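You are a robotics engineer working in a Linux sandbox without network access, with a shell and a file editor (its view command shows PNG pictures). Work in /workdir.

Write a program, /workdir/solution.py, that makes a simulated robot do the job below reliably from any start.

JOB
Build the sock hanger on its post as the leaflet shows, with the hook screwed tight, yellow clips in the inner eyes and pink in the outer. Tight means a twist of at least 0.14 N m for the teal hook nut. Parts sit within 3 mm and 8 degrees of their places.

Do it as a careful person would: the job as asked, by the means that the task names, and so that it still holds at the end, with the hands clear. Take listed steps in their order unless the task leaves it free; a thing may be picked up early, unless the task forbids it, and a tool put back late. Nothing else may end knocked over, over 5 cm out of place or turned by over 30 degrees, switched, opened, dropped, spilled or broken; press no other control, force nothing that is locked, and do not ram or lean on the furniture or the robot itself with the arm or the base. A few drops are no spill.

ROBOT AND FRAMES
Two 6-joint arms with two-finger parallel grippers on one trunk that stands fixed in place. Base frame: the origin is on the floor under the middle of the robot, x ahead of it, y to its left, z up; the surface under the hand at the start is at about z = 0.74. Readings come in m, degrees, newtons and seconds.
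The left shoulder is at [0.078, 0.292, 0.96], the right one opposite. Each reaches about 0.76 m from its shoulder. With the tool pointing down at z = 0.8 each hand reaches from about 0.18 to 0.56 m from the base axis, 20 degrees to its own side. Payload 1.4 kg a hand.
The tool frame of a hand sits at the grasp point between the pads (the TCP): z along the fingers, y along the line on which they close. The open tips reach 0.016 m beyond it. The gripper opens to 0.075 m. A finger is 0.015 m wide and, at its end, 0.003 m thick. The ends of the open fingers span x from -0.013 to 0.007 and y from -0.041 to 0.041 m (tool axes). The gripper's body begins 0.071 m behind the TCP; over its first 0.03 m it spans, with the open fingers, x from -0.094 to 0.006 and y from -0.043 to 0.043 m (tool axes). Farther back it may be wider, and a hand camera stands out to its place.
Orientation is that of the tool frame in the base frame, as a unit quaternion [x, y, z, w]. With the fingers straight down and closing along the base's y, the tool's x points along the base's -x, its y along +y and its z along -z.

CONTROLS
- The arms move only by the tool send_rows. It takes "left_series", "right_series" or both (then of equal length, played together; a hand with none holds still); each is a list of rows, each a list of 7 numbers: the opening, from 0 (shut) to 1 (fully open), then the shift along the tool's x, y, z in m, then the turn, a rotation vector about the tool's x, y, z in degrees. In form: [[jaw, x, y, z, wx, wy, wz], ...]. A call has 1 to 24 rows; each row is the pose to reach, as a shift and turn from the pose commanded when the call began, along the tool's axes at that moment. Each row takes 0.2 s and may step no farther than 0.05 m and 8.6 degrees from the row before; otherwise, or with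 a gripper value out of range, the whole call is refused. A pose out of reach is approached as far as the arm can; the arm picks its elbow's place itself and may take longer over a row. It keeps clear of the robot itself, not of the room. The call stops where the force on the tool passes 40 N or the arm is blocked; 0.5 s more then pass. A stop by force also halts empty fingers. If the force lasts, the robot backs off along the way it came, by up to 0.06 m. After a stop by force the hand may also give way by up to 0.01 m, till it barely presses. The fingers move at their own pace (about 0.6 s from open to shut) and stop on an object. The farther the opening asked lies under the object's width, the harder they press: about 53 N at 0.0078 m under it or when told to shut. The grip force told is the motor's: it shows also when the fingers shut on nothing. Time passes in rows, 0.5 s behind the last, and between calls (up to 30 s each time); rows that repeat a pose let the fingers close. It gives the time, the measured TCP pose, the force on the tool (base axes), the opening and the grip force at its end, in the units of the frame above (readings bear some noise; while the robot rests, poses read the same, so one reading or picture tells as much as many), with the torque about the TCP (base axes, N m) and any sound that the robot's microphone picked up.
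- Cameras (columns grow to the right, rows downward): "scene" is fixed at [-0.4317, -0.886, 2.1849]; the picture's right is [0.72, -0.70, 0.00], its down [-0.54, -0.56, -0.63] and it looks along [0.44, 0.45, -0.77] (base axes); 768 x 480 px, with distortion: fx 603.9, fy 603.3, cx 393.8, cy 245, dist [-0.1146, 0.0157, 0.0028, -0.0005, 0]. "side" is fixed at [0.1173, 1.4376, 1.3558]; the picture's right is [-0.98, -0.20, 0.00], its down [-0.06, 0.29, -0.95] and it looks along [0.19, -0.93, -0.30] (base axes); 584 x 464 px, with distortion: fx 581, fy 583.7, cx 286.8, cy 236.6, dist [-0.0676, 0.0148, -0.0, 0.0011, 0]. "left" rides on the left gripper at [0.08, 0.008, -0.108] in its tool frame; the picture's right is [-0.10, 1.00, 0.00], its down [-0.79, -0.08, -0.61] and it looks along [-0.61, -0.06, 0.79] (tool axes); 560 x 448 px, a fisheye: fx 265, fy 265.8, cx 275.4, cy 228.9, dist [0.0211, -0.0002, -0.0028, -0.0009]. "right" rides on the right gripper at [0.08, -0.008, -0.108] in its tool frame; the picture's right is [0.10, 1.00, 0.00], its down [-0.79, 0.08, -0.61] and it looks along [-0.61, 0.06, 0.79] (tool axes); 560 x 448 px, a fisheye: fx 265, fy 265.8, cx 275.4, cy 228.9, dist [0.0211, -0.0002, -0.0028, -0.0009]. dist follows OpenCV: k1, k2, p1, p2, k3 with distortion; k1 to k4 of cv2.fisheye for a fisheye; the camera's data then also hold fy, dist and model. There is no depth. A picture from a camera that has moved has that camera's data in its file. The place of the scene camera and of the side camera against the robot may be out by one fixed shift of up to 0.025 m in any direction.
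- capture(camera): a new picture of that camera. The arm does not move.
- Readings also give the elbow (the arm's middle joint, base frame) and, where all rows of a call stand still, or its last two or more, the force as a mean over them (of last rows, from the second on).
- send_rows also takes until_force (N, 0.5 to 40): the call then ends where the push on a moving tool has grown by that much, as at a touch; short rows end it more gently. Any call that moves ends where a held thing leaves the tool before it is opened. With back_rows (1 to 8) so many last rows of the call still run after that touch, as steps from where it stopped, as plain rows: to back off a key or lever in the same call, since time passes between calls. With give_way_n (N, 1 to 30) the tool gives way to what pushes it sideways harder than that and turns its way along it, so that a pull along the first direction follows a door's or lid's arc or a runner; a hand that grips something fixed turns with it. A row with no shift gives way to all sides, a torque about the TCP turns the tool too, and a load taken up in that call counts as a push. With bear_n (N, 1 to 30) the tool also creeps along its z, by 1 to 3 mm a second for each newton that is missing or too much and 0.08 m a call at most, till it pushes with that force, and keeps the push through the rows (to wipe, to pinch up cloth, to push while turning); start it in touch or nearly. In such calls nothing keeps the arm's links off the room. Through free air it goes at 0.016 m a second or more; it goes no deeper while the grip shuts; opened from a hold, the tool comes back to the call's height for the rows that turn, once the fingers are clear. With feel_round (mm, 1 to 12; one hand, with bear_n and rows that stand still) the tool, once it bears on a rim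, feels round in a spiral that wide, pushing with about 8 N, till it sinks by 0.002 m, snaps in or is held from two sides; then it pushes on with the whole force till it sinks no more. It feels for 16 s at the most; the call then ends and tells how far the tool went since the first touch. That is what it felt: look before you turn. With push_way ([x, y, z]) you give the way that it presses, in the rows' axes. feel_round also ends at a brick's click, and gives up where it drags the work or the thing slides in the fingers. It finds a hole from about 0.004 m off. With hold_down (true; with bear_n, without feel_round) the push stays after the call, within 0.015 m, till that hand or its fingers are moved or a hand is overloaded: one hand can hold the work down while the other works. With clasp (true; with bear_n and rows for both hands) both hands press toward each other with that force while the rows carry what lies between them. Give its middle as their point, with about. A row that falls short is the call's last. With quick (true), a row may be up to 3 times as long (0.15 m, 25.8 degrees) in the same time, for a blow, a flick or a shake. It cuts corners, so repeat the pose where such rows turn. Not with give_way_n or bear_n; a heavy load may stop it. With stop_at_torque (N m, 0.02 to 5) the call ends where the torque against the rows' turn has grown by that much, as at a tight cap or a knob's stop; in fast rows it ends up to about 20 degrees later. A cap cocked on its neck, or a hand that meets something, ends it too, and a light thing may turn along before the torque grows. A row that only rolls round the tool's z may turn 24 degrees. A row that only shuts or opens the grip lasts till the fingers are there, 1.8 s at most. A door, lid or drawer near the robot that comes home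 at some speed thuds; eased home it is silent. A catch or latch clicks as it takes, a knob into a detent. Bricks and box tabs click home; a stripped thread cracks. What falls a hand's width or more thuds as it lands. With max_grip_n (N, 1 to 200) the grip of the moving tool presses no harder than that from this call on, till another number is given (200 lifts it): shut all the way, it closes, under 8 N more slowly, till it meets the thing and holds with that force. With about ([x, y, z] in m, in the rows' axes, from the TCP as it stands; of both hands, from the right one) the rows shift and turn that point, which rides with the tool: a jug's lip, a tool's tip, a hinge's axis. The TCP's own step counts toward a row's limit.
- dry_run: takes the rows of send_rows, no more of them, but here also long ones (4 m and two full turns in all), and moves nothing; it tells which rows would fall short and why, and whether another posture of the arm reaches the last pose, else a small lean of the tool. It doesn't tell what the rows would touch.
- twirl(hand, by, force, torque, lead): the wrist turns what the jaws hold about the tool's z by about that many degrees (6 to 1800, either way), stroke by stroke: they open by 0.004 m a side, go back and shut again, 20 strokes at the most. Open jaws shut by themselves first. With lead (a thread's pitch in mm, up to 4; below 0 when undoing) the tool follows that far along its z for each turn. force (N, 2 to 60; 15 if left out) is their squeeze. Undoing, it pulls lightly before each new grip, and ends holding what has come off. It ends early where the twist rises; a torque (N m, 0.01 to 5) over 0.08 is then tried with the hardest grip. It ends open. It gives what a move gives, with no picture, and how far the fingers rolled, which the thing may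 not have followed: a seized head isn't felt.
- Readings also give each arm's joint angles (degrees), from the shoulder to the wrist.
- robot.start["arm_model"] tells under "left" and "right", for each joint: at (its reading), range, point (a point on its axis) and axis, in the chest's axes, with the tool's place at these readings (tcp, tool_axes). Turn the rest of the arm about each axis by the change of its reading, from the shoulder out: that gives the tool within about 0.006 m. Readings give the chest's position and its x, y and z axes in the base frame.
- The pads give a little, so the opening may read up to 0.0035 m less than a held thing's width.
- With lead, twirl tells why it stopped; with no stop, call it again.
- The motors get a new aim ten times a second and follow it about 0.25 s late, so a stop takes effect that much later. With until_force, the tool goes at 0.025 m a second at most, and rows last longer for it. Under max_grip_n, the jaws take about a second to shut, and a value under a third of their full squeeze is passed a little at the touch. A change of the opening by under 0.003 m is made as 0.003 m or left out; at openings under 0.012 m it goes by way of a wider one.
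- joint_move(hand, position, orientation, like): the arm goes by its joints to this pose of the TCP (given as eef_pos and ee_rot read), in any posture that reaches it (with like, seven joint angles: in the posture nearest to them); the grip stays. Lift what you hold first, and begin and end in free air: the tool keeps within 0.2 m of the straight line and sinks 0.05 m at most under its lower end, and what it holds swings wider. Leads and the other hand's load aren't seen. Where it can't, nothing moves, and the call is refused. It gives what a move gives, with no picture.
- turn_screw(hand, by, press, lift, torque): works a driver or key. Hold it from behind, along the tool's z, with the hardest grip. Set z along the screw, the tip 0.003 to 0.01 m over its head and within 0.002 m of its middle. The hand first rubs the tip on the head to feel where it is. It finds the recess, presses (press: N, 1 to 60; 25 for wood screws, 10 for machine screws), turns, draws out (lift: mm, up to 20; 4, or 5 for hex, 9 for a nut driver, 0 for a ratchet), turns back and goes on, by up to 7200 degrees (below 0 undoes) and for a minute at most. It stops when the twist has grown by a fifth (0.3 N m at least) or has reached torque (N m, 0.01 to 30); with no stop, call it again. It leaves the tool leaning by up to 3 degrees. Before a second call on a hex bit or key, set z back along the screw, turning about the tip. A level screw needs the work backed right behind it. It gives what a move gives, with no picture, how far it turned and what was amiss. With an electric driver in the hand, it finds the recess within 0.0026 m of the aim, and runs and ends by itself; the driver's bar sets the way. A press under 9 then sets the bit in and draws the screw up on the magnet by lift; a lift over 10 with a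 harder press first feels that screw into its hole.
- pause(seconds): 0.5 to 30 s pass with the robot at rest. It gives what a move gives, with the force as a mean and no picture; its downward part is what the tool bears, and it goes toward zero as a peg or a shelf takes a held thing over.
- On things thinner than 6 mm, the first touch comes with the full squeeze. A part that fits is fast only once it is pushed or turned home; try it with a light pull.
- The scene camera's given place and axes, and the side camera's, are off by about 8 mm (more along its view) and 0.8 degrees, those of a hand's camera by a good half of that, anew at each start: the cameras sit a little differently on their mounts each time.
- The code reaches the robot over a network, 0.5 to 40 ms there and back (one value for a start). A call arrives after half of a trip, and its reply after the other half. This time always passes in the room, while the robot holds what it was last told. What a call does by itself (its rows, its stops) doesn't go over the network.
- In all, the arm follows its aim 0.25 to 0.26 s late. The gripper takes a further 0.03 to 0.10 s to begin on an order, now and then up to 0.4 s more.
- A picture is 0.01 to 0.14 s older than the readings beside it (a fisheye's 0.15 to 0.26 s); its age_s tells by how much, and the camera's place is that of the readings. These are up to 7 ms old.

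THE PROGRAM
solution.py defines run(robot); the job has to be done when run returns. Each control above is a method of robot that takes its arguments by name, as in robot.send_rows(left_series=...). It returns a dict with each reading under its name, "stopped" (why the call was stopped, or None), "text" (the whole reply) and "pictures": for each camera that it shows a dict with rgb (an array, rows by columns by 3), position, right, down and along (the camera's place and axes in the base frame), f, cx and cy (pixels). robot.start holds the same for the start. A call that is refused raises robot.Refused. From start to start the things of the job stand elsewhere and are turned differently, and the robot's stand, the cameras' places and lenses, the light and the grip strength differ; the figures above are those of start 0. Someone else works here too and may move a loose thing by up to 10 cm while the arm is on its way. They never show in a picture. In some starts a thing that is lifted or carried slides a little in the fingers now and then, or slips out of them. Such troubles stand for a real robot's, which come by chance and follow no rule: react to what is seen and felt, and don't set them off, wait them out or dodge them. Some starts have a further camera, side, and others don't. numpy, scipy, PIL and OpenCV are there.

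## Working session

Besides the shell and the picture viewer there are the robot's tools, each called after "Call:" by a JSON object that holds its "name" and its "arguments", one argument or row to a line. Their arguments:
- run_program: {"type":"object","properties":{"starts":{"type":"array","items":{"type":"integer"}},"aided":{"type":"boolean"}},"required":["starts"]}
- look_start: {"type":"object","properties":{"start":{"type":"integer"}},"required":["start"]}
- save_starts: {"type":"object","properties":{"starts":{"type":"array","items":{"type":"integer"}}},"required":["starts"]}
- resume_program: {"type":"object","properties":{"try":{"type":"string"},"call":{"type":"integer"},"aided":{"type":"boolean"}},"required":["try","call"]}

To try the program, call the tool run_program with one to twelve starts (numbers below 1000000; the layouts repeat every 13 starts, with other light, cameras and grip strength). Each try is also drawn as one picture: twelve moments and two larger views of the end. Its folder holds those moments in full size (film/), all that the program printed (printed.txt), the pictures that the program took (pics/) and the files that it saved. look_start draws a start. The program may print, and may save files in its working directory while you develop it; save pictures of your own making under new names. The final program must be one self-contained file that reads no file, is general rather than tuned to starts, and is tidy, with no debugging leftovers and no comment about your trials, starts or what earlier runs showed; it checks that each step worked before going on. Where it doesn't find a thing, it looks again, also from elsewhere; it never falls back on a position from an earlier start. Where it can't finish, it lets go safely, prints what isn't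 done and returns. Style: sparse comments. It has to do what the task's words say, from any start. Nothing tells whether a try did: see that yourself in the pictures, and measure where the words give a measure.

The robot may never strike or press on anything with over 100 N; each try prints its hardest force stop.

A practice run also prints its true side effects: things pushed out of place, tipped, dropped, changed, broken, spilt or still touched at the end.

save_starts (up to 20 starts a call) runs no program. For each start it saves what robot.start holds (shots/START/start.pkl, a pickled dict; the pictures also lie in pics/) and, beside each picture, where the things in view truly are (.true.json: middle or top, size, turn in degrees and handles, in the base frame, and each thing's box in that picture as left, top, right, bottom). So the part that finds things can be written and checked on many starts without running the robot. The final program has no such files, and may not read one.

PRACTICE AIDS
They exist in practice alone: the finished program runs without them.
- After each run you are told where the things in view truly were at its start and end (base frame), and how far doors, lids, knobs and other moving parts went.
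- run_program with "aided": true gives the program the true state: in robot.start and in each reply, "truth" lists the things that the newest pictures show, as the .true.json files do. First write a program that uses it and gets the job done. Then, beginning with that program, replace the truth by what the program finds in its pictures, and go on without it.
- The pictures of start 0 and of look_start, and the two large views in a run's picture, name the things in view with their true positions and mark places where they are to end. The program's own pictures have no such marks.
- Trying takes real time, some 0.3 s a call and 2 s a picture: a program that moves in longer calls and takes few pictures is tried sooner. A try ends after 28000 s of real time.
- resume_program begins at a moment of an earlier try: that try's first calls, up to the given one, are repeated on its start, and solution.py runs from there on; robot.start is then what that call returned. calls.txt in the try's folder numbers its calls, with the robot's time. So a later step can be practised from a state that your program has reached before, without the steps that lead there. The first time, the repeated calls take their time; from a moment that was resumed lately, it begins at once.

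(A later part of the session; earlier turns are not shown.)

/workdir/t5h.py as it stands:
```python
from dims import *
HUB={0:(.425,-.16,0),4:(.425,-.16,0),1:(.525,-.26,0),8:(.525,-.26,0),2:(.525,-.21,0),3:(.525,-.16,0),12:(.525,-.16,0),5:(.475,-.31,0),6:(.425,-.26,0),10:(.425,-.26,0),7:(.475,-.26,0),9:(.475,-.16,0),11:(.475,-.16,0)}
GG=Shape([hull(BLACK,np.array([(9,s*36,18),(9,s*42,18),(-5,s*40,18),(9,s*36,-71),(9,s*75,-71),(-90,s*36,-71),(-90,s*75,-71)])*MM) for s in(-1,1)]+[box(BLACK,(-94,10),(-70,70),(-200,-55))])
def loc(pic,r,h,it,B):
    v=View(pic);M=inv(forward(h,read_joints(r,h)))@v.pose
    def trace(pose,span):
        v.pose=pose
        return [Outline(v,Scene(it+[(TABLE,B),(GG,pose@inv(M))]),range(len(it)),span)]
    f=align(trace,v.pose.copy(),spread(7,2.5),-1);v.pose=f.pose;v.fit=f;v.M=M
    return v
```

```bash
cd /workdir; cat src/d_view.py src/e_arm.py
```

```text
from c_models import *


# ---------------------------------------------------------------- pictures

PAINT = np.array([[120, 120, 120], [135, 127, 116], [205, 170, 125], [225, 225, 230], [45, 165, 175],
                  [230, 200, 40], [235, 135, 190], [30, 30, 33], [100, 100, 110]], float)


def tint(rgb):
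    """Hue and saturation, and a little of the brightness: a measure that shade hardly changes."""
    light = rgb.mean(-1, keepdims=True)
    return (rgb - light) / (light + 25) + 0.05 * np.log(light + 25)


def contrast_table():
    """For each pair of colours, the mix of tints that steps by about one between them."""
    step = tint(PAINT)[:, None] - tint(PAINT)[None]
    for pair in ((WHITE, GREY), (BLACK, GREY), (BLACK, WHITE), (BLACK, ROOM)):
        for a, b in (pair, pair[::-1]):
            step[a, b] = step[a, b].mean()
    step[STEEL] = step[:, STEEL] = 0
    for colour in (GREY, WOOD, WHITE):
        step[colour, ROOM] = step[ROOM, colour] = 0
    return step / np.maximum((step ** 2).sum(-1, keepdims=True), 1e-9)


CONTRAST = contrast_table()


class View:
    """One picture with its lens and the pose of its camera."""

    def __init__(self, picture):
        self.rgb = np.asarray(picture["rgb"], np.float32)
        self.focal = np.array([picture["f"], picture.get("fy", picture["f"])])
        self.middle = np.array([picture["cx"], picture["cy"]])
        self.dist = np.asarray(picture.get("dist", np.zeros(5)), float)
        self.fisheye = picture.get("model") == "fisheye"
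        axes = np.column_stack([picture[name] for name in ("right", "down", "along")])
        self.pose = frame(picture["position"], Rotation.from_matrix(axes).as_matrix())
        self.mount, self.width = np.eye(4), 0.0
        self.white, self.grey = np.ones(3, np.float32), 130.0

    def bent(self, angle):
        return angle * np.polyval(np.r_[self.dist[3::-1], 1], angle ** 2)

    def pixels(self, local):
        if self.fisheye:
            side = np.hypot(local[..., :1], local[..., 1:2]) + 1e-12
            flat = local[..., :2] / side * self.bent(np.minimum(np.arctan2(side, local[..., 2:]), 1.6))
        else:
            flat = np.clip(local[..., :2] / np.maximum(local[..., 2:], 1e-3), -1.2, 1.2)
            flat = flat * np.polyval([self.dist[1], self.dist[0], 1], (flat ** 2).sum(-1, keepdims=True))
        return flat * self.focal + self.middle

    def project(self, points):
        return self.pixels((points - self.pose[:3, 3]) @ self.pose[:3, :3])

    def rays(self, pixels):
        flat = (pixels - self.middle) / self.focal
        size = np.linalg.norm(flat, axis=-1, keepdims=True) + 1e-12
        true = size.copy()
        for _ in range(5):
            true += size - (self.bent(true) if self.fisheye
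                            else true * np.polyval([self.dist[1], self.dist[0], 1], true ** 2))
        angle = true if self.fisheye else np.arctan(true)
        return np.concatenate([flat / size * np.sin(angle), np.cos(angle)], axis=-1) @ self.pose[:3, :3].T

    def on_level(self, pixels, z):
        rays = self.rays(pixels)
        return self.pose[:3, 3] + rays * ((z - self.pose[2, 3]) / np.minimum(rays[..., 2:], -1e-3))

    def inside(self, pixels, margin=4):
        ok = ((pixels > margin) & (pixels < np.array(self.rgb.shape[1::-1]) - 1 - margin)).all(-1)
        if self.fisheye:
            ok &= np.linalg.norm(pixels - self.middle, axis=-1) < 1.06 * self.focal[0] - margin
        return ok

    def sample(self, pixels, image=None):
        pixels = pixels.astype(np.float32)
        return cv2.remap(self.rgb if image is None else image, pixels[..., 0], pixels[..., 1], cv2.INTER_LINEAR,
                         borderMode=cv2.BORDER_REPLICATE)

    @property
    def tool(self):
        return self.pose @ inv(self.mount)

    def render(self, items, step=3):
        """Distance, colour and item that each pixel should show, with the gripper in view."""
        height, width = self.rgb.shape[:2]
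        pixels = np.stack(np.meshgrid(np.arange(0, width, step), np.arange(0, height, step)), -1) + (step - 1) / 2
        maps = Scene(items + gripper_items(self.tool, self.width)).cast(self.pose[:3, 3], self.rays(pixels.reshape(-1, 2)))
        maps[0][~self.inside(pixels, 1).ravel()] = 0
        return [m.reshape(pixels.shape[:2]).repeat(step, 0).repeat(step, 1)[:height, :width] for m in maps]

    def mask(self, colour):
        r, g, b = np.moveaxis(cv2.GaussianBlur(self.rgb, (0, 0), 0.7) / self.white, -1, 0)
        if colour == TEAL:
            return (g - r > 0.3 * g + 5) & (b - r > 0.25 * b + 5) & (b < 1.5 * g)
        if colour == PINK:
            return (r - g > 0.2 * r + 5) & (b - g > 0.1 * g + 3)
        if colour == YELLOW:
            return (g - b > 0.3 * g + 6) & (g - b > 2.2 * (r - g)) & (r > 0.85 * g)
        return (b > 0.93 * r) & (b < 1.15 * g) & (r > 0.9 * g) & (g > 1.25 * self.grey)


class Outline:
    """The visible outline of some of a scene's items, with the picture's edge strength across it."""

    def __init__(self, view, scene, indices, span, most=900):
        self.view, self.span = view, span
        eye = view.pose[:3, 3]
        found = []
        for i in indices:
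            shape, T = scene.items[i]
            sight = shape.edges[:, 0] - apply(inv(T), eye)
            keep = np.nonzero((sight * shape.edges[:, 2]).sum(1) * (sight * shape.edges[:, 3]).sum(1) < 0)[0]
            edges = shape.edges[keep] @ T[:3, :3].T
            edges[:, 0] += T[:3, 3]
            found.append((edges, shape.edge_colour[keep], np.full(len(keep), i), keep))
        edges, colour, item, number = map(np.concatenate, zip(*found))
        points = edges[:, 0]
        pixels = view.project(points)
        normal = unit(view.project(points + 1e-4 * edges[:, 1]) - pixels)[:, ::-1] * [1, -1]
        outward = view.project(points + 1e-4 * (edges[:, 2] + edges[:, 3])) - pixels
        normal *= np.sign((normal * outward).sum(1))[:, None]
        keep = np.nonzero(view.inside(pixels))[0]
        keep = keep[::max(1, len(keep) // (2 * most))]
        probes = pixels[keep] + np.array([-0.3, -2.0, 0.6, 2.5])[:, None, None] * normal[keep]
        depth, seen, _ = (a.reshape(4, -1) for a in scene.cast(eye, view.rays(probes.reshape(-1, 2))))
        distance = np.linalg.norm(points[keep] - eye, axis=1)
        clear = ((seen[0] == colour[keep]) & (seen[1] == seen[0]) & (seen[2] == seen[3])
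                 & (depth[0] > distance - 6 * MM) & (depth[2] > distance - 6 * MM)
                 & CONTRAST[colour[keep], seen[2]].any(1))
        keep, self.beyond = keep[clear], seen[2][clear]
        self.points, self.pixels, self.normal = points[keep], pixels[keep], normal[keep]
        self.item, self.colour, self.number = item[keep], colour[keep], number[keep]
        self.offsets = np.arange(-span, span + 0.01, 0.5 if span < 8 else 1.0)
        self.strength, self.steep = self.profiles() if len(keep) else np.zeros((2, 0, len(self.offsets)))

    def profiles(self):
        """Across the outline: how far the colours step the expected way, and how steeply they change at all."""
        step = self.offsets[1] - self.offsets[0]
        taps = np.arange(-6, 7) * step
        offsets = np.arange(-self.span + taps[0], self.span - taps[0] + 0.01, step)
        spots = self.pixels[:, None] + offsets[:, None] * self.normal[:, None]
        across = self.normal[:, None, ::-1] * [0.9, -0.9]
        colours = (self.view.sample(spots + across) + self.view.sample(spots - across)) / 2

        def slope(values, width):
            kernel = -taps * np.exp(-0.5 * (taps / width) ** 2)
            return np.lib.stride_tricks.sliding_window_view(values, len(taps), axis=1) @ (kernel / kernel[:6].sum())

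        strength = slope(np.einsum("nkc,nc->nk", tint(colours), CONTRAST[self.colour, self.beyond]), 1.3)
        change = slope(colours, 0.3 + 0.8 * step)
        steep = np.linalg.norm(change - 0.6 * change.mean(-1, keepdims=True), axis=-1)
        return strength * self.view.inside(spots[:, 6:-6], 2), steep

    def slopes(self, origin):
        """Pixels that each point moves outward for a shift of the item and a turn about the origin."""
        shift = np.stack([((self.view.project(self.points + 1e-5 * e) - self.pixels) * self.normal).sum(1) / 1e-5
                          for e in np.eye(3)], axis=1)
        return np.hstack([shift, np.cross(self.points - origin, shift)])

    def matches(self, expected, width):
        """Offset of the best edge near the expected one, and how well it shows."""
        before, steep, after = self.steep[:, :-2], self.steep[:, 1:-1], self.steep[:, 2:]
        trust = ((steep >= before) & (steep > after)) * np.clip(self.strength[:, 1:-1] / 0.3 - 0.3, 0, 1)
        near = np.exp(-0.5 * ((self.offsets[1:-1] - expected[:, None]) / width) ** 2)
        best = np.arange(len(steep)), (trust * np.sqrt(steep) * near).argmax(1)
        curve = np.minimum(before[best] - 2 * steep[best] + after[best], -1e-9)
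        fine = np.clip(0.5 * (before[best] - after[best]) / curve, -0.5, 0.5)
        return self.offsets[1:-1][best[1]] + fine * (self.offsets[1] - self.offsets[0]), trust[best]


def best_overlay(outlines, slopes, mean, cover, tries=1200):
    """The step that lays the outlines best on edges, searched within the given spread."""
    rng = np.random.default_rng(0)
    weight = np.linalg.inv(cover)
    J = np.concatenate(slopes)
    offsets = outlines[0].offsets
    strength = np.clip(np.concatenate([o.strength for o in outlines]), -0.1, 0.5).astype(np.float32)
    pick = rng.permutation(len(J))[:260]
    J, strength = J[pick], np.pad(strength[pick], ((0, 0), (1, 1)))
    steps = rng.multivariate_normal(mean, cover, 2 * tries)
    for blur in (4.0, 3.0, 2.0, 1.5, 1.0):
        soft = cv2.GaussianBlur(strength, (0, 1), blur) * math.sqrt(blur)
        k = np.clip((steps @ J.T - offsets[0]) / (offsets[1] - offsets[0]) + 1.5, 0, len(offsets) + 1).astype(int)
        score = soft[np.arange(len(J)), k].mean(1) - 0.001 * ((steps - mean) @ weight * (steps - mean)).sum(1)
        best = steps[np.argsort(-score)[:30]]
        jitter = np.linalg.inv(J.T @ J / len(J) / (0.6 * blur) ** 2 + 4 * weight)
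        steps = best[rng.integers(30, size=tries)] + rng.multivariate_normal(0 * mean, jitter, tries)
    return best[0]


def settle(outlines, slopes, mean, cover, step, widths):
    """Robust least squares for the step; also its covariance and the share of the outline that was found."""
    J, weight = np.concatenate(slopes), np.linalg.inv(cover)
    noise = 0.5 ** 2 * (1 + len(J) / 60)
    for width in widths:
        offset, trust = map(np.concatenate, zip(*(o.matches(s @ step, width) for o, s in zip(outlines, slopes))))
        for _ in range(3):
            w = trust * np.maximum(1 - ((offset - J @ step) / (1.5 * width)) ** 2, 0) ** 2
            information = J.T @ (J * w[:, None]) / noise + weight
            step = np.linalg.solve(information, J.T @ (w * offset) / noise + weight @ mean)
    return step, np.linalg.inv(information), (trust > 0) & (abs(offset - J @ step) < 1.2)


class Fit:
    def __init__(self, pose, cover, hits):
        self.pose, self.cover, self.count = pose, cover, int(hits.sum())
        self.share = hits.mean() if len(hits) else 0.0


def align(trace, prior, cover, sign=1, start=None, spans=(30, 6, 3)):
    """The pose, near the prior, at which trace(pose, span) gives outlines that lie on the pictures' edges."""
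    pose = prior if start is None else start
    fit = Fit(pose, cover, np.zeros(0, bool))
    for span in spans:
        outlines = trace(pose, span)
        slopes = [sign * o.slopes(pose[:3, 3]) for o in outlines]
        if sum(map(len, slopes)) < 8:
            return Fit(pose, cover, np.zeros(0, bool))
        mean, step = gap(prior, pose), np.zeros(6)
        if span > 8:
            step = best_overlay(outlines, slopes, mean, cover)
        step, posterior, hits = settle(outlines, slopes, mean, cover, step, {6: (3, 2, 1.5), 3: (1.5, 1)}.get(span, (3, 2)))
        pose = nudged(pose, step)
        fit = Fit(pose, posterior, hits)
    return fit


def anneal(score, poses, schedule, rng, kept=40, tries=900):
    """Improves poses by trying ever smaller steps from the best ones; the best come first."""
    for shift, turn, blur in schedule:
        values = score(poses, blur)
        best = np.argsort(-values)[:kept]
        parents, values = poses[best], values[best]
        steps = rng.normal(size=(tries, 6)) * rng.uniform(0.3, 1.2, (tries, 1)) * np.sqrt(np.diag(spread(shift, turn)))
        poses = np.concatenate([parents, nudged(parents[rng.integers(len(parents), size=tries)], steps)])
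    return parents, values
from d_view import *


# ---------------------------------------------------------------- one arm

OPENING = 0.075
FRICTION_LAG = np.radians([0.2, 0.78, 0.52, 0.5, 0.5, 0.35])


class Calibration:
    """Kalman filter for how the tool truly lies against the board, given the joint readings.

    The state holds the shoulder's pose, the joints' offsets, sag and play, and what is left over near the last look.
    """

    LEFT_OVER = spread(0.7, 0.15)

    def __init__(self, hand, board):
        self.hand, self.shoulder = hand, inv(board) @ frame(SHOULDER[hand])
        self.state = np.r_[np.zeros(12), np.radians([0, 0, 0.3, 0.45, 1, 0, -0.2, -0.05, 0, -0.05, 0, -0.03]), np.zeros(6)]
        self.cover = block_diag(spread(20, (1, 1, 3)), np.diag(np.radians(
            [1, 2, 3, 3, 3, 3, 0.01, 0.15, 0.2, 0.4, 0.7, 0.01, 0.12, 0.06, 0.06, 0.1, 0.12, 0.12]) ** 2), self.LEFT_OVER)

    def base(self):
        return nudged(self.shoulder, self.state[:6]) @ frame(-SHOULDER[self.hand])

    def true_joints(self, q, way):
        q = q + self.state[6:12]
        return q + self.state[12:18] * weight_torques(self.hand, q) + self.state[18:24] * way

    def tool(self, q, way):
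        return nudged(self.base() @ forward(self.hand, self.true_joints(q, way)), self.state[24:])

    def rough_joints(self, tools):
        return inverse(self.hand, inv(self.base()) @ tools) - self.state[6:12] - self.state[12:18] * [0, 8, 5, 0.5, 0, 0]

    def joints(self, tool, way):
        true = inverse(self.hand, inv(self.base()) @ nudged(tool, -self.state[24:]))
        q = true - self.state[6:12]
        for _ in range(2):
            q = q + true - self.true_joints(q, way)
        return q

    def slopes(self, q, way, point):
        tip, base = self.tool(q, way)[:3, 3], self.base()
        J = np.kron(np.eye(2), base[:3, :3]) @ jacobian(self.hand, self.true_joints(q, way))
        load = weight_torques(self.hand, q + self.state[6:12])
        return lever(point - tip) @ np.hstack([lever(tip - apply(base, SHOULDER[self.hand])), J, J * load, J * way, np.eye(6)])

    def moved(self, angle):
        kept = np.r_[np.ones(24), np.full(6, math.exp(-angle / 0.5) * 0.97)]
        self.state *= kept
        self.cover *= np.outer(kept, kept)
        self.cover[24:, 24:] += (1 - kept[-1] ** 2) * self.LEFT_OVER

    def correct(self, H, step, posterior):
        prior = H @ self.cover @ H.T
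        gain = self.cover @ H.T @ np.linalg.inv(prior)
        self.state += gain @ step
        self.cover -= gain @ (prior - posterior) @ gain.T


class Arm:
    def __init__(self, robot, hand):
        self.robot, self.hand = robot, hand
        self.q = read_joints(robot.start, hand)
        self.aim, self.way, self.lag = self.q.copy(), np.zeros(6), FRICTION_LAG.copy()
        self.doubt = np.tile(np.diag(np.radians([0.4, 0.08]) ** 2), (6, 1, 1))
        self.reply, self.jaw, self.width = robot.start, 1.0, robot.start[hand + "_width"]
        self.mount = inv(forward(hand, self.q)) @ View(robot.start["pictures"][hand]).pose
        self.calibration = Calibration(hand, np.eye(4))
        self.held, self.hold = None, None

    @property
    def tool(self):
        return self.calibration.tool(self.q, self.way)

    def reading(self, name):
        return np.array(self.reply[f"{self.hand}_{name}"])

    def note(self, reply):
        q = read_joints(reply, self.hand)
        if abs(q - self.q).max() > 0.05 * DEG:
            self.calibration.moved(np.linalg.norm(q - self.q))
        self.reply, self.q, self.width = reply, q, reply[self.hand + "_width"]

    def picture(self):
        view = View(self.robot.capture(camera=self.hand)["pictures"][self.hand])
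        view.pose, view.mount, view.width = self.tool @ self.mount, self.mount, self.width
        return view

    def send(self, aims, **options):
        """Play commanded joint angles as rows; False if the call was stopped."""
        poses = inv(forward(self.hand, self.aim)) @ forward(self.hand, np.array(aims))
        rows = np.column_stack([np.full(len(poses), self.jaw), poses[:, :3, 3], rotvec(poses[:, :3, :3]) / DEG])
        self.note(self.robot.send_rows(**{self.hand + "_series": rows.tolist()}, **options))
        self.aim = np.array(aims[-1])
        if self.reply["stopped"] or {"bear_n", "give_way_n"} & set(options):
            self.aim = self.q.copy()
            self.doubt[:, 0, 0] = (0.6 * DEG) ** 2
        return not self.reply["stopped"]

    def follow(self, path, free=True, **options):
        """Run through joint readings, leading each joint by its friction."""
        start, aims, last, way = self.q, [self.aim], self.q, np.zeros(6)
        for q in path:
            moving = abs(q - last) > 0.06 * DEG
            way, last = np.where(moving, np.sign(q - last), way), np.where(moving, q, last)
            aim = q + self.lag * way
            step = gap(forward(self.hand, aim), forward(self.hand, aims[-1]))
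            count = 1 + int(max(np.linalg.norm(step[:3]) / 0.046, np.linalg.norm(step[3:]) / (8 * DEG)))
            aims += list(np.linspace(aims[-1], aim, count + 1)[1:])
        self.way = np.where(way == 0, self.way, way)
        if not all(self.send(aims[i:i + 24], **options) for i in range(1, len(aims), 24)):
            return False
        if free:
            self.learn_lag(way * (abs(self.q - start) > 0.15 * DEG), np.linalg.norm(self.q - start))
        return True

    def learn_lag(self, way, travel):
        """Small Kalman filters for each joint's lag and for the error in its commanded angle."""
        self.doubt += np.diag(np.radians([0.04, 0.01]) ** 2 + np.radians([0.4, 0.08]) ** 2 * min(travel, 1))
        for j in np.nonzero(way)[0]:
            H = np.array([1, -way[j]])
            gain = self.doubt[j] @ H / (H @ self.doubt[j] @ H + (0.16 * DEG) ** 2)
            step = gain * np.clip(self.q[j] - self.aim[j] + self.lag[j] * way[j], -DEG, DEG)
            self.aim[j] += step[0]
            self.lag[j] = np.clip(self.lag[j] + step[1], 0.5 * FRICTION_LAG[j], 1.5 * FRICTION_LAG[j])
            self.doubt[j] -= np.outer(gain, H @ self.doubt[j])

    def sweep(self, goal, pace=1.0):
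        """Go to joint readings on a straight line among the joints."""
        poses = forward(self.hand, np.linspace(self.q, goal, 9))
        steps = np.array([gap(b, a) for a, b in zip(poses, poses[1:])])
        length = np.maximum(np.linalg.norm(steps[:, :3], axis=1) / 0.04, np.linalg.norm(steps[:, 3:], axis=1) / (7.5 * DEG))
        count = 1 + int(8 * length.max() / pace)
        shares = np.interp(np.arange(1, count + 3), [0, 1, count + 1, count + 2], [0, 0.3, count - 0.3, count]) / count
        return self.follow(self.q + shares[:, None] * (goal - self.q))

    def glide(self, goal, pace=15 * MM, free=True, **options):
        """Take the tool straight to a pose, slowing down at the end."""
        start = self.tool
        step = gap(goal, start)
        length = max(np.linalg.norm(step[:3]), np.linalg.norm(step[3:]) * 0.15, 1e-6)
        left = [0.0]
        while left[-1] + min(pace, 1.2 * MM + 0.8 * left[-1]) < length:
            left.append(left[-1] + min(pace, 1.2 * MM + 0.8 * left[-1]))
        change = self.calibration.joints(goal, self.way) - self.calibration.joints(nudged(goal, -step * 0.2), self.way)
        way = np.where(abs(change) > 0.012 * DEG, np.sign(change), self.way)
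        path = [self.calibration.joints(nudged(goal, -step * rest / length), way) for rest in left[::-1]]
        return self.follow(path, free, **options)

    def set_jaw(self, width, **options):
        self.jaw = float(np.clip(width / OPENING, 0, 1))
        self.send([self.aim], **options)
```

```bash
cd /workdir; cat src/f_world.py solution.py mock.py mont.py
```

```text
from e_arm import *


# ---------------------------------------------------------------- where things are

def floor_spots(xs, ys):
    """Points of the fixed things, as seen from far above, and their colours."""
    eye = 10 * EZ
    rays = unit(np.array([(x, y, MAT_TOP) for x in xs for y in ys]) * MM - eye)
    depth, colour, _ = Scene(FIXED).cast(eye, rays)
    return eye + rays * np.where(colour == ROOM, -(eye[2] - TABLE_TOP * MM) / rays[:, 2], depth)[:, None], colour


def find_mount(views):
    """The camera's pose on the hand, from the outline of the fingers at several openings."""
    def trace(pose, span):
        for view in views:
            view.pose = pose
        return [Outline(view, Scene(gripper_items(np.eye(4), view.width)), [0, 1], span) for view in views]

    return align(trace, views[0].mount, spread(3.5, 0.25), -1, spans=(30, 6, 3, 3))


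def find_board(view, cover, rng):
    """Camera poses from which floor, table and mat lie as the picture shows them."""
    spots, colour = floor_spots(np.arange(-295, 180, 30), np.arange(-570, 571, 30))
    expected = [np.select([colour == WOOD, colour == ROOM], [1, floor], mat) for floor, mat in ((0, 0.4), (0.3, 0))]
    images = [np.clip(view.rgb @ np.float32([1, 1, -2]), 0, 110), view.rgb[..., 0]]
    shown = (view.render([])[0] > 0.3).astype(np.float32)

    def score(poses, blur):
        pixels = view.pixels(apply(inv(poses), spots))
        weight = view.sample(pixels, shown) * view.inside(pixels) + 1e-6
        total = 0
        for image, model in zip(images, expected):
            pair = [view.sample(pixels, cv2.GaussianBlur(image, (0, 0), blur)), model + 0 * weight]
            pair = [v - np.average(v, axis=1, weights=weight)[:, None] for v in pair]
            sums = [(weight * pair[i] * pair[j]).sum(1) for i, j in ((0, 1), (0, 0), (1, 1))]
            total = total + sums[0] / np.sqrt(sums[1] * sums[2] + 1e-9)
        return total * weight.mean(1) ** 0.3

    poses = nudged(view.pose, rng.multivariate_normal(np.zeros(6), cover, 3000))
    return anneal(score, poses, [(25, 2, 6), (15, 1.5, 5), (10, 1, 4), (6, 0.7, 3), (4, 0.4, 2)], rng, tries=600)[0]


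class Part:
    def __init__(self, kind, pose, cover):
        self.kind, self.pose, self.cover = kind, pose, cover
        self.fitted = False

    @property
    def item(self):
        return self.kind.shape, self.pose

    @property
    def centre(self):
        return apply(self.pose, self.kind.centre)


class World:
    """The parts that were found, in the board's frame."""

    def __init__(self):
        self.parts, self.rng = [], np.random.default_rng(0)

    def items(self, without=None):
        return FIXED + [part.item for part in self.parts if part is not without]

    def scene(self, view, first=(), without=None):
        return Scene(list(first) + self.items(without) + gripper_items(view.tool, view.width))

    def place_camera(self, view, prior, cover, held=None, **options):
        """Fits the camera's pose to the outline of the board and the hub."""
        hold = held and inv(view.pose) @ held.pose

        def trace(pose, span):
            view.pose = pose
            if held:
                held.pose = pose @ hold
            return [Outline(view, self.scene(view), [0, 1], span)]

        return align(trace, prior, cover, -1, **options)

    def fit(self, kind, views, prior, cover, without=None, **options):
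        """Fits a part's pose to its outline."""
        def trace(pose, span):
            return [Outline(view, self.scene(view, [(kind.shape, pose)], without), [0], span, 300) for view in views]

        return align(trace, prior, cover, **options)

    def evidence(self, view, colour, without=None):
        """Pixels of a colour that no known thing accounts for, with the depth of the known things."""
        depth, painted, _ = view.render(self.items(without))
        shown = view.mask(colour)
        spare = shown & ~cv2.dilate(np.uint8(painted == colour), np.ones((7, 7))).astype(bool) & (depth > 0)
        spare = cv2.morphologyEx(np.uint8(spare), cv2.MORPH_OPEN, np.ones((2, 2)))
        outside = cv2.distanceTransform(1 - spare, cv2.DIST_L2, 3)
        return spare, outside, np.float32(np.where(shown & (spare == 0), 0, np.minimum(depth, 9)))

    def guesses(self, kind, view, spare, count):
        """Poses that put some point of the part on a spare pixel."""
        rng = self.rng
        pixels = np.argwhere(spare)[:, ::-1]
        if len(pixels) < 10:
            return np.zeros((0, 4, 4))
        poses = spin(EZ, rng.uniform(0, 2 * math.pi, count)) @ kind.rests[rng.integers(len(kind.rests), size=count)]
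        poses[::8, :3, :3] = Rotation.random(len(poses[::8]), rng).as_matrix()
        anchors = np.einsum("nij,nj->ni", poses[:, :3, :3], kind.core[rng.integers(len(kind.core), size=count)])
        floor = rng.choice([TABLE_TOP, MAT_TOP, MAT_TOP, MAT_TOP, MAT_TOP + 9, MAT_TOP + 9, 785, DECK], count) * MM
        heights = floor + poses[:, 2, 3] + anchors[:, 2]
        poses[:, :3, 3] = view.on_level(pixels[rng.integers(len(pixels), size=count)], heights[:, None]) - anchors
        return poses[on_table(poses[:, :3, 3])]

    def search(self, kind, views, without=None):
        """The best fit of one more part of this kind to pictures from several sides, or None."""
        maps = [self.evidence(view, kind.colour, without) for view in views]

        def score(poses, blur):
            points = apply(poses, kind.core)
            total = -0.3 * len(views) * np.maximum(TABLE_TOP * MM - points[..., 2].min(1), 0) / (5 * MM)
            for view, (_, outside, depth) in zip(views, maps):
                pixels = view.project(points)
                value = np.maximum(1 - view.sample(pixels, outside) / blur, -1)
                seen = np.linalg.norm(points - view.pose[:3, 3], axis=-1) < view.sample(pixels, depth) + 4 * MM
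                total += (np.where(seen & view.inside(pixels), value, 0)).mean(1)
            return np.where(on_table(poses[:, :3, 3]), total, -9)

        poses = np.concatenate([self.guesses(kind, view, m[0], 5000 // len(views)) for view, m in zip(views, maps)])
        if len(poses) < 10:
            return None
        poses = poses[np.argsort(-score(poses, 5))[:400]]
        fits = []
        for _ in range(3):
            if len(poses) < 5:
                break
            seeds = poses[[alike(kind, pose, poses[0], 25 * MM) for pose in poses]]
            best, values = anneal(score, seeds, [(6, 10, 5), (4, 7, 3), (2.5, 4, 2), (1.5, 3, 1.5), (1, 1, 1)], self.rng, 20, 350)
            poses = poses[[not alike(kind, pose, poses[0], 25 * MM) for pose in poses]]
            if values[0] > 0.25:
                fit = self.fit(kind, views, best[0], spread(3, 6), without, spans=(9, 6, 3))
                fits.append((score(fit.pose[None], 1.5)[0] * fit.share, fit))
        value, fit = max(fits, key=lambda f: f[0], default=(0, None))
        return fit if value > 0.2 and fit.share > 0.5 and fit.count > 25 else None


def on_table(points):
    return (points[:, 0] > -0.24) & (points[:, 0] < 0.26) & (abs(points[:, 1]) < 0.53)


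def alike(kind, first, second, distance):
    return np.linalg.norm(apply(first - second, kind.core[:3]), axis=1).max() < distance
import sys; sys.path.insert(0,'/workdir/src')
from f_world import *
import pickle,time
np.set_printoptions(precision=2,suppress=True,linewidth=170)
def look(W,a,wide=False,view=None):
    v=view or a.picture();c=a.calibration;v.mount=a.mount;v.pose=P=a.tool@a.mount
    H=c.slopes(a.q,a.way,P[:3,3]);S=H@c.cover@H.T;start=None
    if wide:
        best=find_board(v,S,W.rng)[0];fits=[]
        for k in range(6):
            fits.append(W.place_camera(v,shifted(best,[0,.035*[0,1,-1,2,-2,3][k],0]),spread(12,2.5)))
            if fits[-1].share>.65: break
        start=max(fits,key=lambda f:f.share).pose
    f=W.place_camera(v,P,S,start=start,spans=(6,3) if wide else (30,6,3))
    print(a.hand[0],'%.2f'%f.share,f.count,gap(f.pose@inv(a.mount),a.tool)/np.r_[[MM]*3,[DEG]*3])
    if f.share>.5: c.correct(H,gap(f.pose,P),f.cover)
    v.pose=a.tool@a.mount;m=np.median(v.rgb[v.render(FIXED)[1]==GREY],0);v.white=np.float32(m/PAINT[GREY]/(m/PAINT[GREY]).mean());v.grey=m.mean()
    return v
def run(robot):
    W=World();A={h:Arm(robot,h) for h in HANDS};V=[]
    for h,y in (('right',-.36),('left',.08)):
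        a=A[h];T=forward(h,a.q)
        if T[2,3]<.97: a.sweep(inverse(h,shifted(T,[-.02,0,.99-T[2,3]])))
        a.sweep(inverse(h,tool_pose([.36,y,.97],0,5*DEG)));vs=[]
        for w in (75,40,12): a.set_jaw(w*MM);vs.append(a.picture())
        f=find_mount(vs);a.mount=f.pose;print('mount',f.share)
        a.calibration=Calibration(h,frame([.48,-.2,0]));a.calibration.cover[:6,:6]=spread((70,90,8),(1,1,5))
        V.append(look(W,a,True,vs[-1]))
        for p in ([(-40,-180,930,-50,10),(-40,-400,930,50,10),(-110,-290,900,0,15),(20,-290,930,0,10),(-60,0,930,20,10)] if h=='right' else [(-70,220,900,40,10),(-70,380,900,-40,10),(20,330,920,0,5)]):
            T=tool_pose(np.array(p[:3])*MM,p[3]*DEG,p[4]*DEG);q=a.calibration.joints(T,a.way)
            if slack(q)<0: print('skip',p);continue
            a.sweep(q);V.append(look(W,a))
        a.sweep(inverse(h,tool_pose([.25,np.sign(y)*.45,1.02],0,0)))
    for v in V: v.rgb=v.rgb.astype(np.uint8)
    pickle.dump(dict(V=V,cal={h:A[h].calibration for h in HANDS},mount={h:A[h].mount for h in HANDS}),open('log.pkl','wb'))
"""Own crude stand-in for the robot: kinematics with errors, flat rendering, attach/drop. For catching code errors only."""
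import sys,os,pickle,time,runpy;sys.path.insert(0,'/workdir/src')
from e_arm import *
from t5h import HUB as HUBS
class Refused(Exception): pass
def kinds(): return {k.name:k for k in [ARM,DISC,NUT]+CLIPS}
def nominal():
    P=[['hanger arm',frame(np.array([-135,199+57*k,759])*MM)] for k in range(4)]+[['clamp disc',frame(np.array([65,235,757])*MM)],['hook nut',frame([.05,.39,.749])@spin(EZ,1.)@NUT.rests[0]]]
    return P+[[CLIPS[(i+k)%2].name,frame(np.array([x,y,DECK])*MM)@spin(EZ,math.pi/2)] for i,x in enumerate(RACKS) for k,y in enumerate(RACK_HOLES)]
class Mock:
    Refused=Refused
    def __init__(s,n,parts=None):
        s.rng=r=np.random.default_rng(n);st=pickle.load(open(f'/workdir/shots/{n%13}/start.pkl','rb'));s.pic0=st['pictures'];s.B=frame(HUBS[n%13]);s.t=0;s.calls=0
        f=f'/workdir/layouts/{n%13}.pkl';K=kinds()
        s.parts=[[K[a],T] for a,T in (parts or (pickle.load(open(f,'rb')) if os.path.exists(f) else nominal()))]
        s.q={h:read_joints(st,h) for h in HANDS};s.cmd={h:forward(h,s.q[h]) for h in HANDS};s.w={h:.075 for h in HANDS};s.held={h:None for h in HANDS}
        s.off={h:r.normal(0,2*DEG,6)*[.5,.5,1,1,1,1] for h in HANDS};s.M0={h:inv(s.cmd[h])@View(st['pictures'][h]).pose for h in HANDS}
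        s.M={h:nudged(s.M0[h],r.multivariate_normal(np.zeros(6),spread(3,.25))) for h in HANDS};s.worst=0
        s.start=s.reply();s.start['pictures']={h:s.shot(h) for h in HANDS}
    def tool(s,h): return inv(s.B)@forward(h,s.q[h]+s.off[h])
    def reply(s,stopped=None):
        d=dict(t=s.t,stopped=stopped,text='')
        for h in HANDS:
            q=s.q[h]*([-1,1,1,1,-1,-1] if h=='left' else 1)+[0,0,0,0,math.pi/2,0];T=forward(h,s.q[h])
            d.update({h+'_joint angles':np.insert(q/DEG,2,0).round(1),h+'_eef_pos':T[:3,3].round(4),h+'_width':s.w[h],h+'_contact_force':[0,0,0],h+'_mean force':[0,0,0],h+'_torque':[0,0,0],h+'_grip_force':50*(s.held[h] is not None)})
        return d
    def shot(s,h):
        p=dict(s.pic0[h]);v=View(p);v.mount=s.M[h];v.width=s.w[h];v.pose=s.tool(h)@v.mount
        d,c,_=v.render(FIXED+[(k.shape,T) for k,T in s.parts],STEP)
        p['rgb']=np.clip(cv2.GaussianBlur(PAINT[c]*(d>0)[...,None],(0,0),.6*STEP)+s.rng.normal(0,1.5,c.shape+(3,)),0,255).astype(np.uint8)
        C=forward(h,s.q[h])@s.M0[h];p.update(position=C[:3,3],right=C[:3,0],down=C[:3,1],along=C[:3,2]);return p
    def capture(s,camera): s.calls+=1;return dict(pictures={camera:s.shot(camera)})
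    def pause(s,seconds): s.t+=seconds;return s.reply()
    def gap(s,pts,skip): return min([sh.distance(apply(inv(T),pts)).min() for sh,T in FIXED+[(p[0].shape,p[1]) for p in s.parts if p is not skip]])
    def jaws(s,h,w):
        T=s.tool(h)
        if s.held[h] is not None and w>s.w[h]+.002:
            p=s.held[h][0];s.held[h]=None
            for _ in range(400):
                if s.gap(apply(shifted(p[1],-.0005*EZ),p[0].skin),p)<-.0004: break
                p[1]=shifted(p[1],-.0005*EZ)
        if s.held[h] is None:
            for p in s.parts:
                e=apply(inv(T)@p[1],p[0].shape.edges[:,0]);e=e[(e[:,2]<.016)&(e[:,2]>-.05)&(e[:,0]<.007)&(e[:,0]>-.020+e[:,2])&(abs(e[:,1])<s.w[h]/2+.001)]
                if len(e) and np.ptp(e[:,1])>w:
                    p[1]=shifted(p[1],-T[:3,1]*(e[:,1].max()+e[:,1].min())/2);s.held[h]=(p,inv(T)@p[1]);w=np.ptp(e[:,1]);break
            s.w[h]=w
    def send_rows(s,left_series=None,right_series=None,**kw):
        h,rows=('left',left_series) if left_series else ('right',right_series);s.calls+=1
        if not 0<len(rows)<=24: raise Refused('rows')
        T0=last=s.cmd[h];stopped=None
        for r in rows:
            T=T0@frame(r[1:4],rot(np.radians(r[4:])));g=gap(T,last);last=T
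            if np.linalg.norm(g[:3])>.05 or np.linalg.norm(g[3:])>8.6*DEG: raise Refused('step')
        for r in rows:
            T=T0@frame(r[1:4],rot(np.radians(r[4:])));c=inverse(h,T);s.t+=.2
            if slack(c)<-2.5*DEG: print('MOCK limit',h,(c/DEG).round())
            q0=s.q[h];lag=FRICTION_LAG+s.rng.normal(0,.06*DEG,6);s.q[h]=np.clip(q0,c-lag,c+lag);s.cmd[h]=T;s.jaws(h,r[0]*.075)
            tool=s.tool(h);p=s.held[h] and s.held[h][0]
            if p: p[1]=tool@s.held[h][1]
            pts=np.concatenate([apply(F,sh.edges[::3,0]) for sh,F in gripper_items(tool,s.w[h])[:2]]+([apply(p[1],p[0].skin)] if p else []))
            d=s.gap(pts,p)
            if d<-.0012: print('MOCK hit %.1f'%(d/MM),h,(tool[:3,3]/MM).round(),p and p[0].name);s.worst=min(s.worst,d)
        s.t+=.5;return s.reply(stopped)
STEP=1
if __name__=='__main__':
    os.makedirs('/tmp/mock',exist_ok=True);os.chdir('/tmp/mock');t=time.time();m=Mock(int(sys.argv[1]))
    runpy.run_path(sys.argv[2] if len(sys.argv)>2 else '/workdir/solution.py')['run'](m)
    print('mock: sim %.0f s, %d calls, real %.0f s'%(m.t,m.calls,time.time()-t))
import cv2,sys,glob,numpy as np,os
def mont(files,out,cols=3,scale=1.0,crop=None):
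    ims=[]
    for f in files:
        im=cv2.imread(f) if isinstance(f,str) else f
        if crop: im=im[crop[1]:crop[3],crop[0]:crop[2]]
        im=cv2.resize(im,None,fx=scale,fy=scale,interpolation=cv2.INTER_CUBIC if scale>1 else cv2.INTER_AREA)
        if isinstance(f,str): cv2.putText(im,os.path.basename(f)[:-4],(4,16),0,.55,(0,0,255),2)
        ims.append(im)
    H=max(i.shape[0] for i in ims);W=max(i.shape[1] for i in ims)
    ims=[np.pad(i,((0,H-i.shape[0]),(0,W-i.shape[1]),(0,0))) for i in ims]
    while len(ims)%cols: ims.append(np.zeros_like(ims[0]))
    cv2.imwrite(out,np.vstack([np.hstack(ims[i:i+cols]) for i in range(0,len(ims),cols)]))
if __name__=='__main__':
    mont(sys.argv[3:],'/workdir/v/a.png',int(sys.argv[1]),float(sys.argv[2]))
```

View /workdir/start0/pics/000_scene.png

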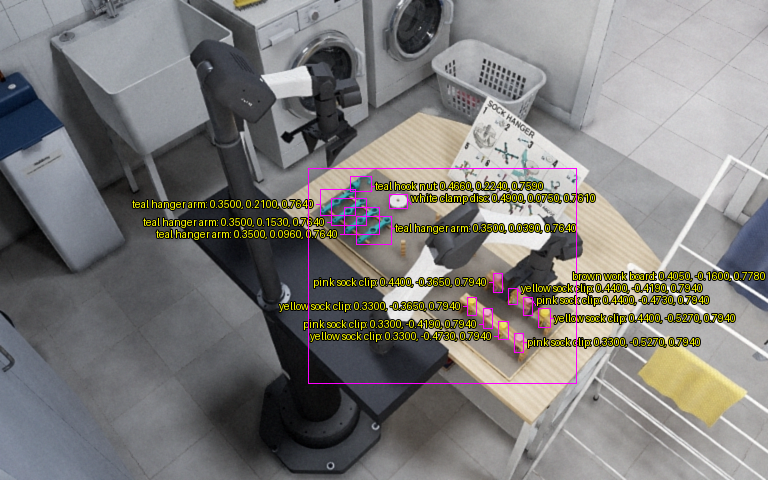

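```bash
cd /workdir; ls runs/010_start2/ runs/010_start2/pics; cat runs/010_start2/printed.txt; python3 mont.py 3 0.9 runs/010_start2/pics/*_right.png; cat t12.py t5h.py | head -80
```

```text
runs/010_start2/:
calls.txt
film
film.png
log.pkl
pics
printed.txt
solution.py

runs/010_start2/pics:
000_left.json
000_left.png
000_right.json
000_right.png
000_scene.json
000_scene.png
000_side.json
000_side.png
003_right.json
003_right.png
005_right.json
005_right.png
007_right.json
007_right.png
010_right.json
010_right.png
012_right.json
012_right.png
015_right.json
015_right.png
020_left.json
020_left.png
022_left.json
022_left.png
024_left.json
024_left.png
026_left.json
026_left.png
029_left.json
029_left.png
mount 0.9880382775119617
r 0.81 625 [-37.83   8.52   6.1   -2.16  -1.72   3.04]
r 0.88 306 [-3.   -4.32 -2.78  0.07  0.37  0.27]
skip (-40, -400, 930, 50, 10)
r 0.92 508 [ 1.21  1.91 -1.28  0.49  0.08 -0.62]
skip (20, -290, 930, 0, 10)
r 0.84 544 [ 0.22  2.1   1.52  0.02 -0.28  0.14]
mount 0.9780487804878049
l 0.86 583 [-40.28   6.72   6.32  -1.05  -1.08   0.29]
l 0.80 319 [-1.99  2.37 -2.74  0.24  0.43 -0.24]
l 0.80 374 [ 2.08 -2.15  1.28 -0.17 -0.02  0.15]
skip (20, 330, 920, 0, 5)
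import sys; sys.path.insert(0,'/workdir/src')
from f_world import *
import pickle,glob,time
from t5h import HUB as HUBS
from mont import mont
np.set_printoptions(precision=2,suppress=True,linewidth=170)
class R: pass
rng=np.random.default_rng(0);ims=[];cols=[]
for f in sorted(glob.glob('shots/*/start.pkl')):
    s=int(f.split('/')[1]);r=R();r.start=pickle.load(open(f,'rb'))
    for h in HANDS:
        t=time.time();a=Arm(r,h);a.calibration=c=Calibration(h,frame([.48,-.2,0]));c.cover[:6,:6]=spread((70,90,8),(1,1,5))
        v=View(r.start['pictures'][h]);v.mount=a.mount;v.width=a.width;v.mount=a.mount=find_mount([v]).pose;v.pose=a.tool@a.mount
        H=c.slopes(a.q,a.way,v.pose[:3,3]);S=H@c.cover@H.T;P=v.pose
        best=find_board(v,S,rng)[0]
        def trace(pose,span):
            v.pose=pose;return [Outline(v,Scene(FIXED+gripper_items(v.tool,v.width)),[0,1],span)]
        fit=align(trace,best,spread(12,2.5),-1);v.pose=fit.pose
        e=gap(frame(HUBS[s%13])@v.tool,forward(h,a.q))/np.r_[[MM]*3,[DEG]*3]
        if fit.share<.68 or abs(e[:3]).max()>25: print(s,h,'%.2f'%fit.share,fit.count,e,gap(fit.pose,best)/np.r_[[MM]*3,[DEG]*3],'%.1f'%(time.time()-t))
        if fit.share>.6:
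            col=v.render(FIXED)[1];m=np.median(v.rgb[col==GREY],0);cols.append(m);v.white=(m/PAINT[GREY]/(m/PAINT[GREY]).mean()).astype(np.float32);v.grey=m.mean()
            im=v.rgb.copy()*.6
            for k,cc in ((TEAL,(0,0,255)),(PINK,(255,0,0)),(YELLOW,(0,255,0)),(WHITE,(255,255,255))): im[v.mask(k)]=cc
            if h=='right': ims.append(im[:300,:,::-1].astype(np.uint8))
print(np.mean(cols,0),np.std(cols,0),len(cols),time.time()-t)
mont(ims[:15],'v/a.png',3,1)
from dims import *
HUB={0:(.425,-.16,0),4:(.425,-.16,0),1:(.525,-.26,0),8:(.525,-.26,0),2:(.525,-.21,0),3:(.525,-.16,0),12:(.525,-.16,0),5:(.475,-.31,0),6:(.425,-.26,0),10:(.425,-.26,0),7:(.475,-.26,0),9:(.475,-.16,0),11:(.475,-.16,0)}
GG=Shape([hull(BLACK,np.array([(9,s*36,18),(9,s*42,18),(-5,s*40,18),(9,s*36,-71),(9,s*75,-71),(-90,s*36,-71),(-90,s*75,-71)])*MM) for s in(-1,1)]+[box(BLACK,(-94,10),(-70,70),(-200,-55))])
def loc(pic,r,h,it,B):
    v=View(pic);M=inv(forward(h,read_joints(r,h)))@v.pose
    def trace(pose,span):
        v.pose=pose
        return [Outline(v,Scene(it+[(TABLE,B),(GG,pose@inv(M))]),range(len(it)),span)]
    f=align(trace,v.pose.copy(),spread(7,2.5),-1);v.pose=f.pose;v.fit=f;v.M=M
    return v
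```

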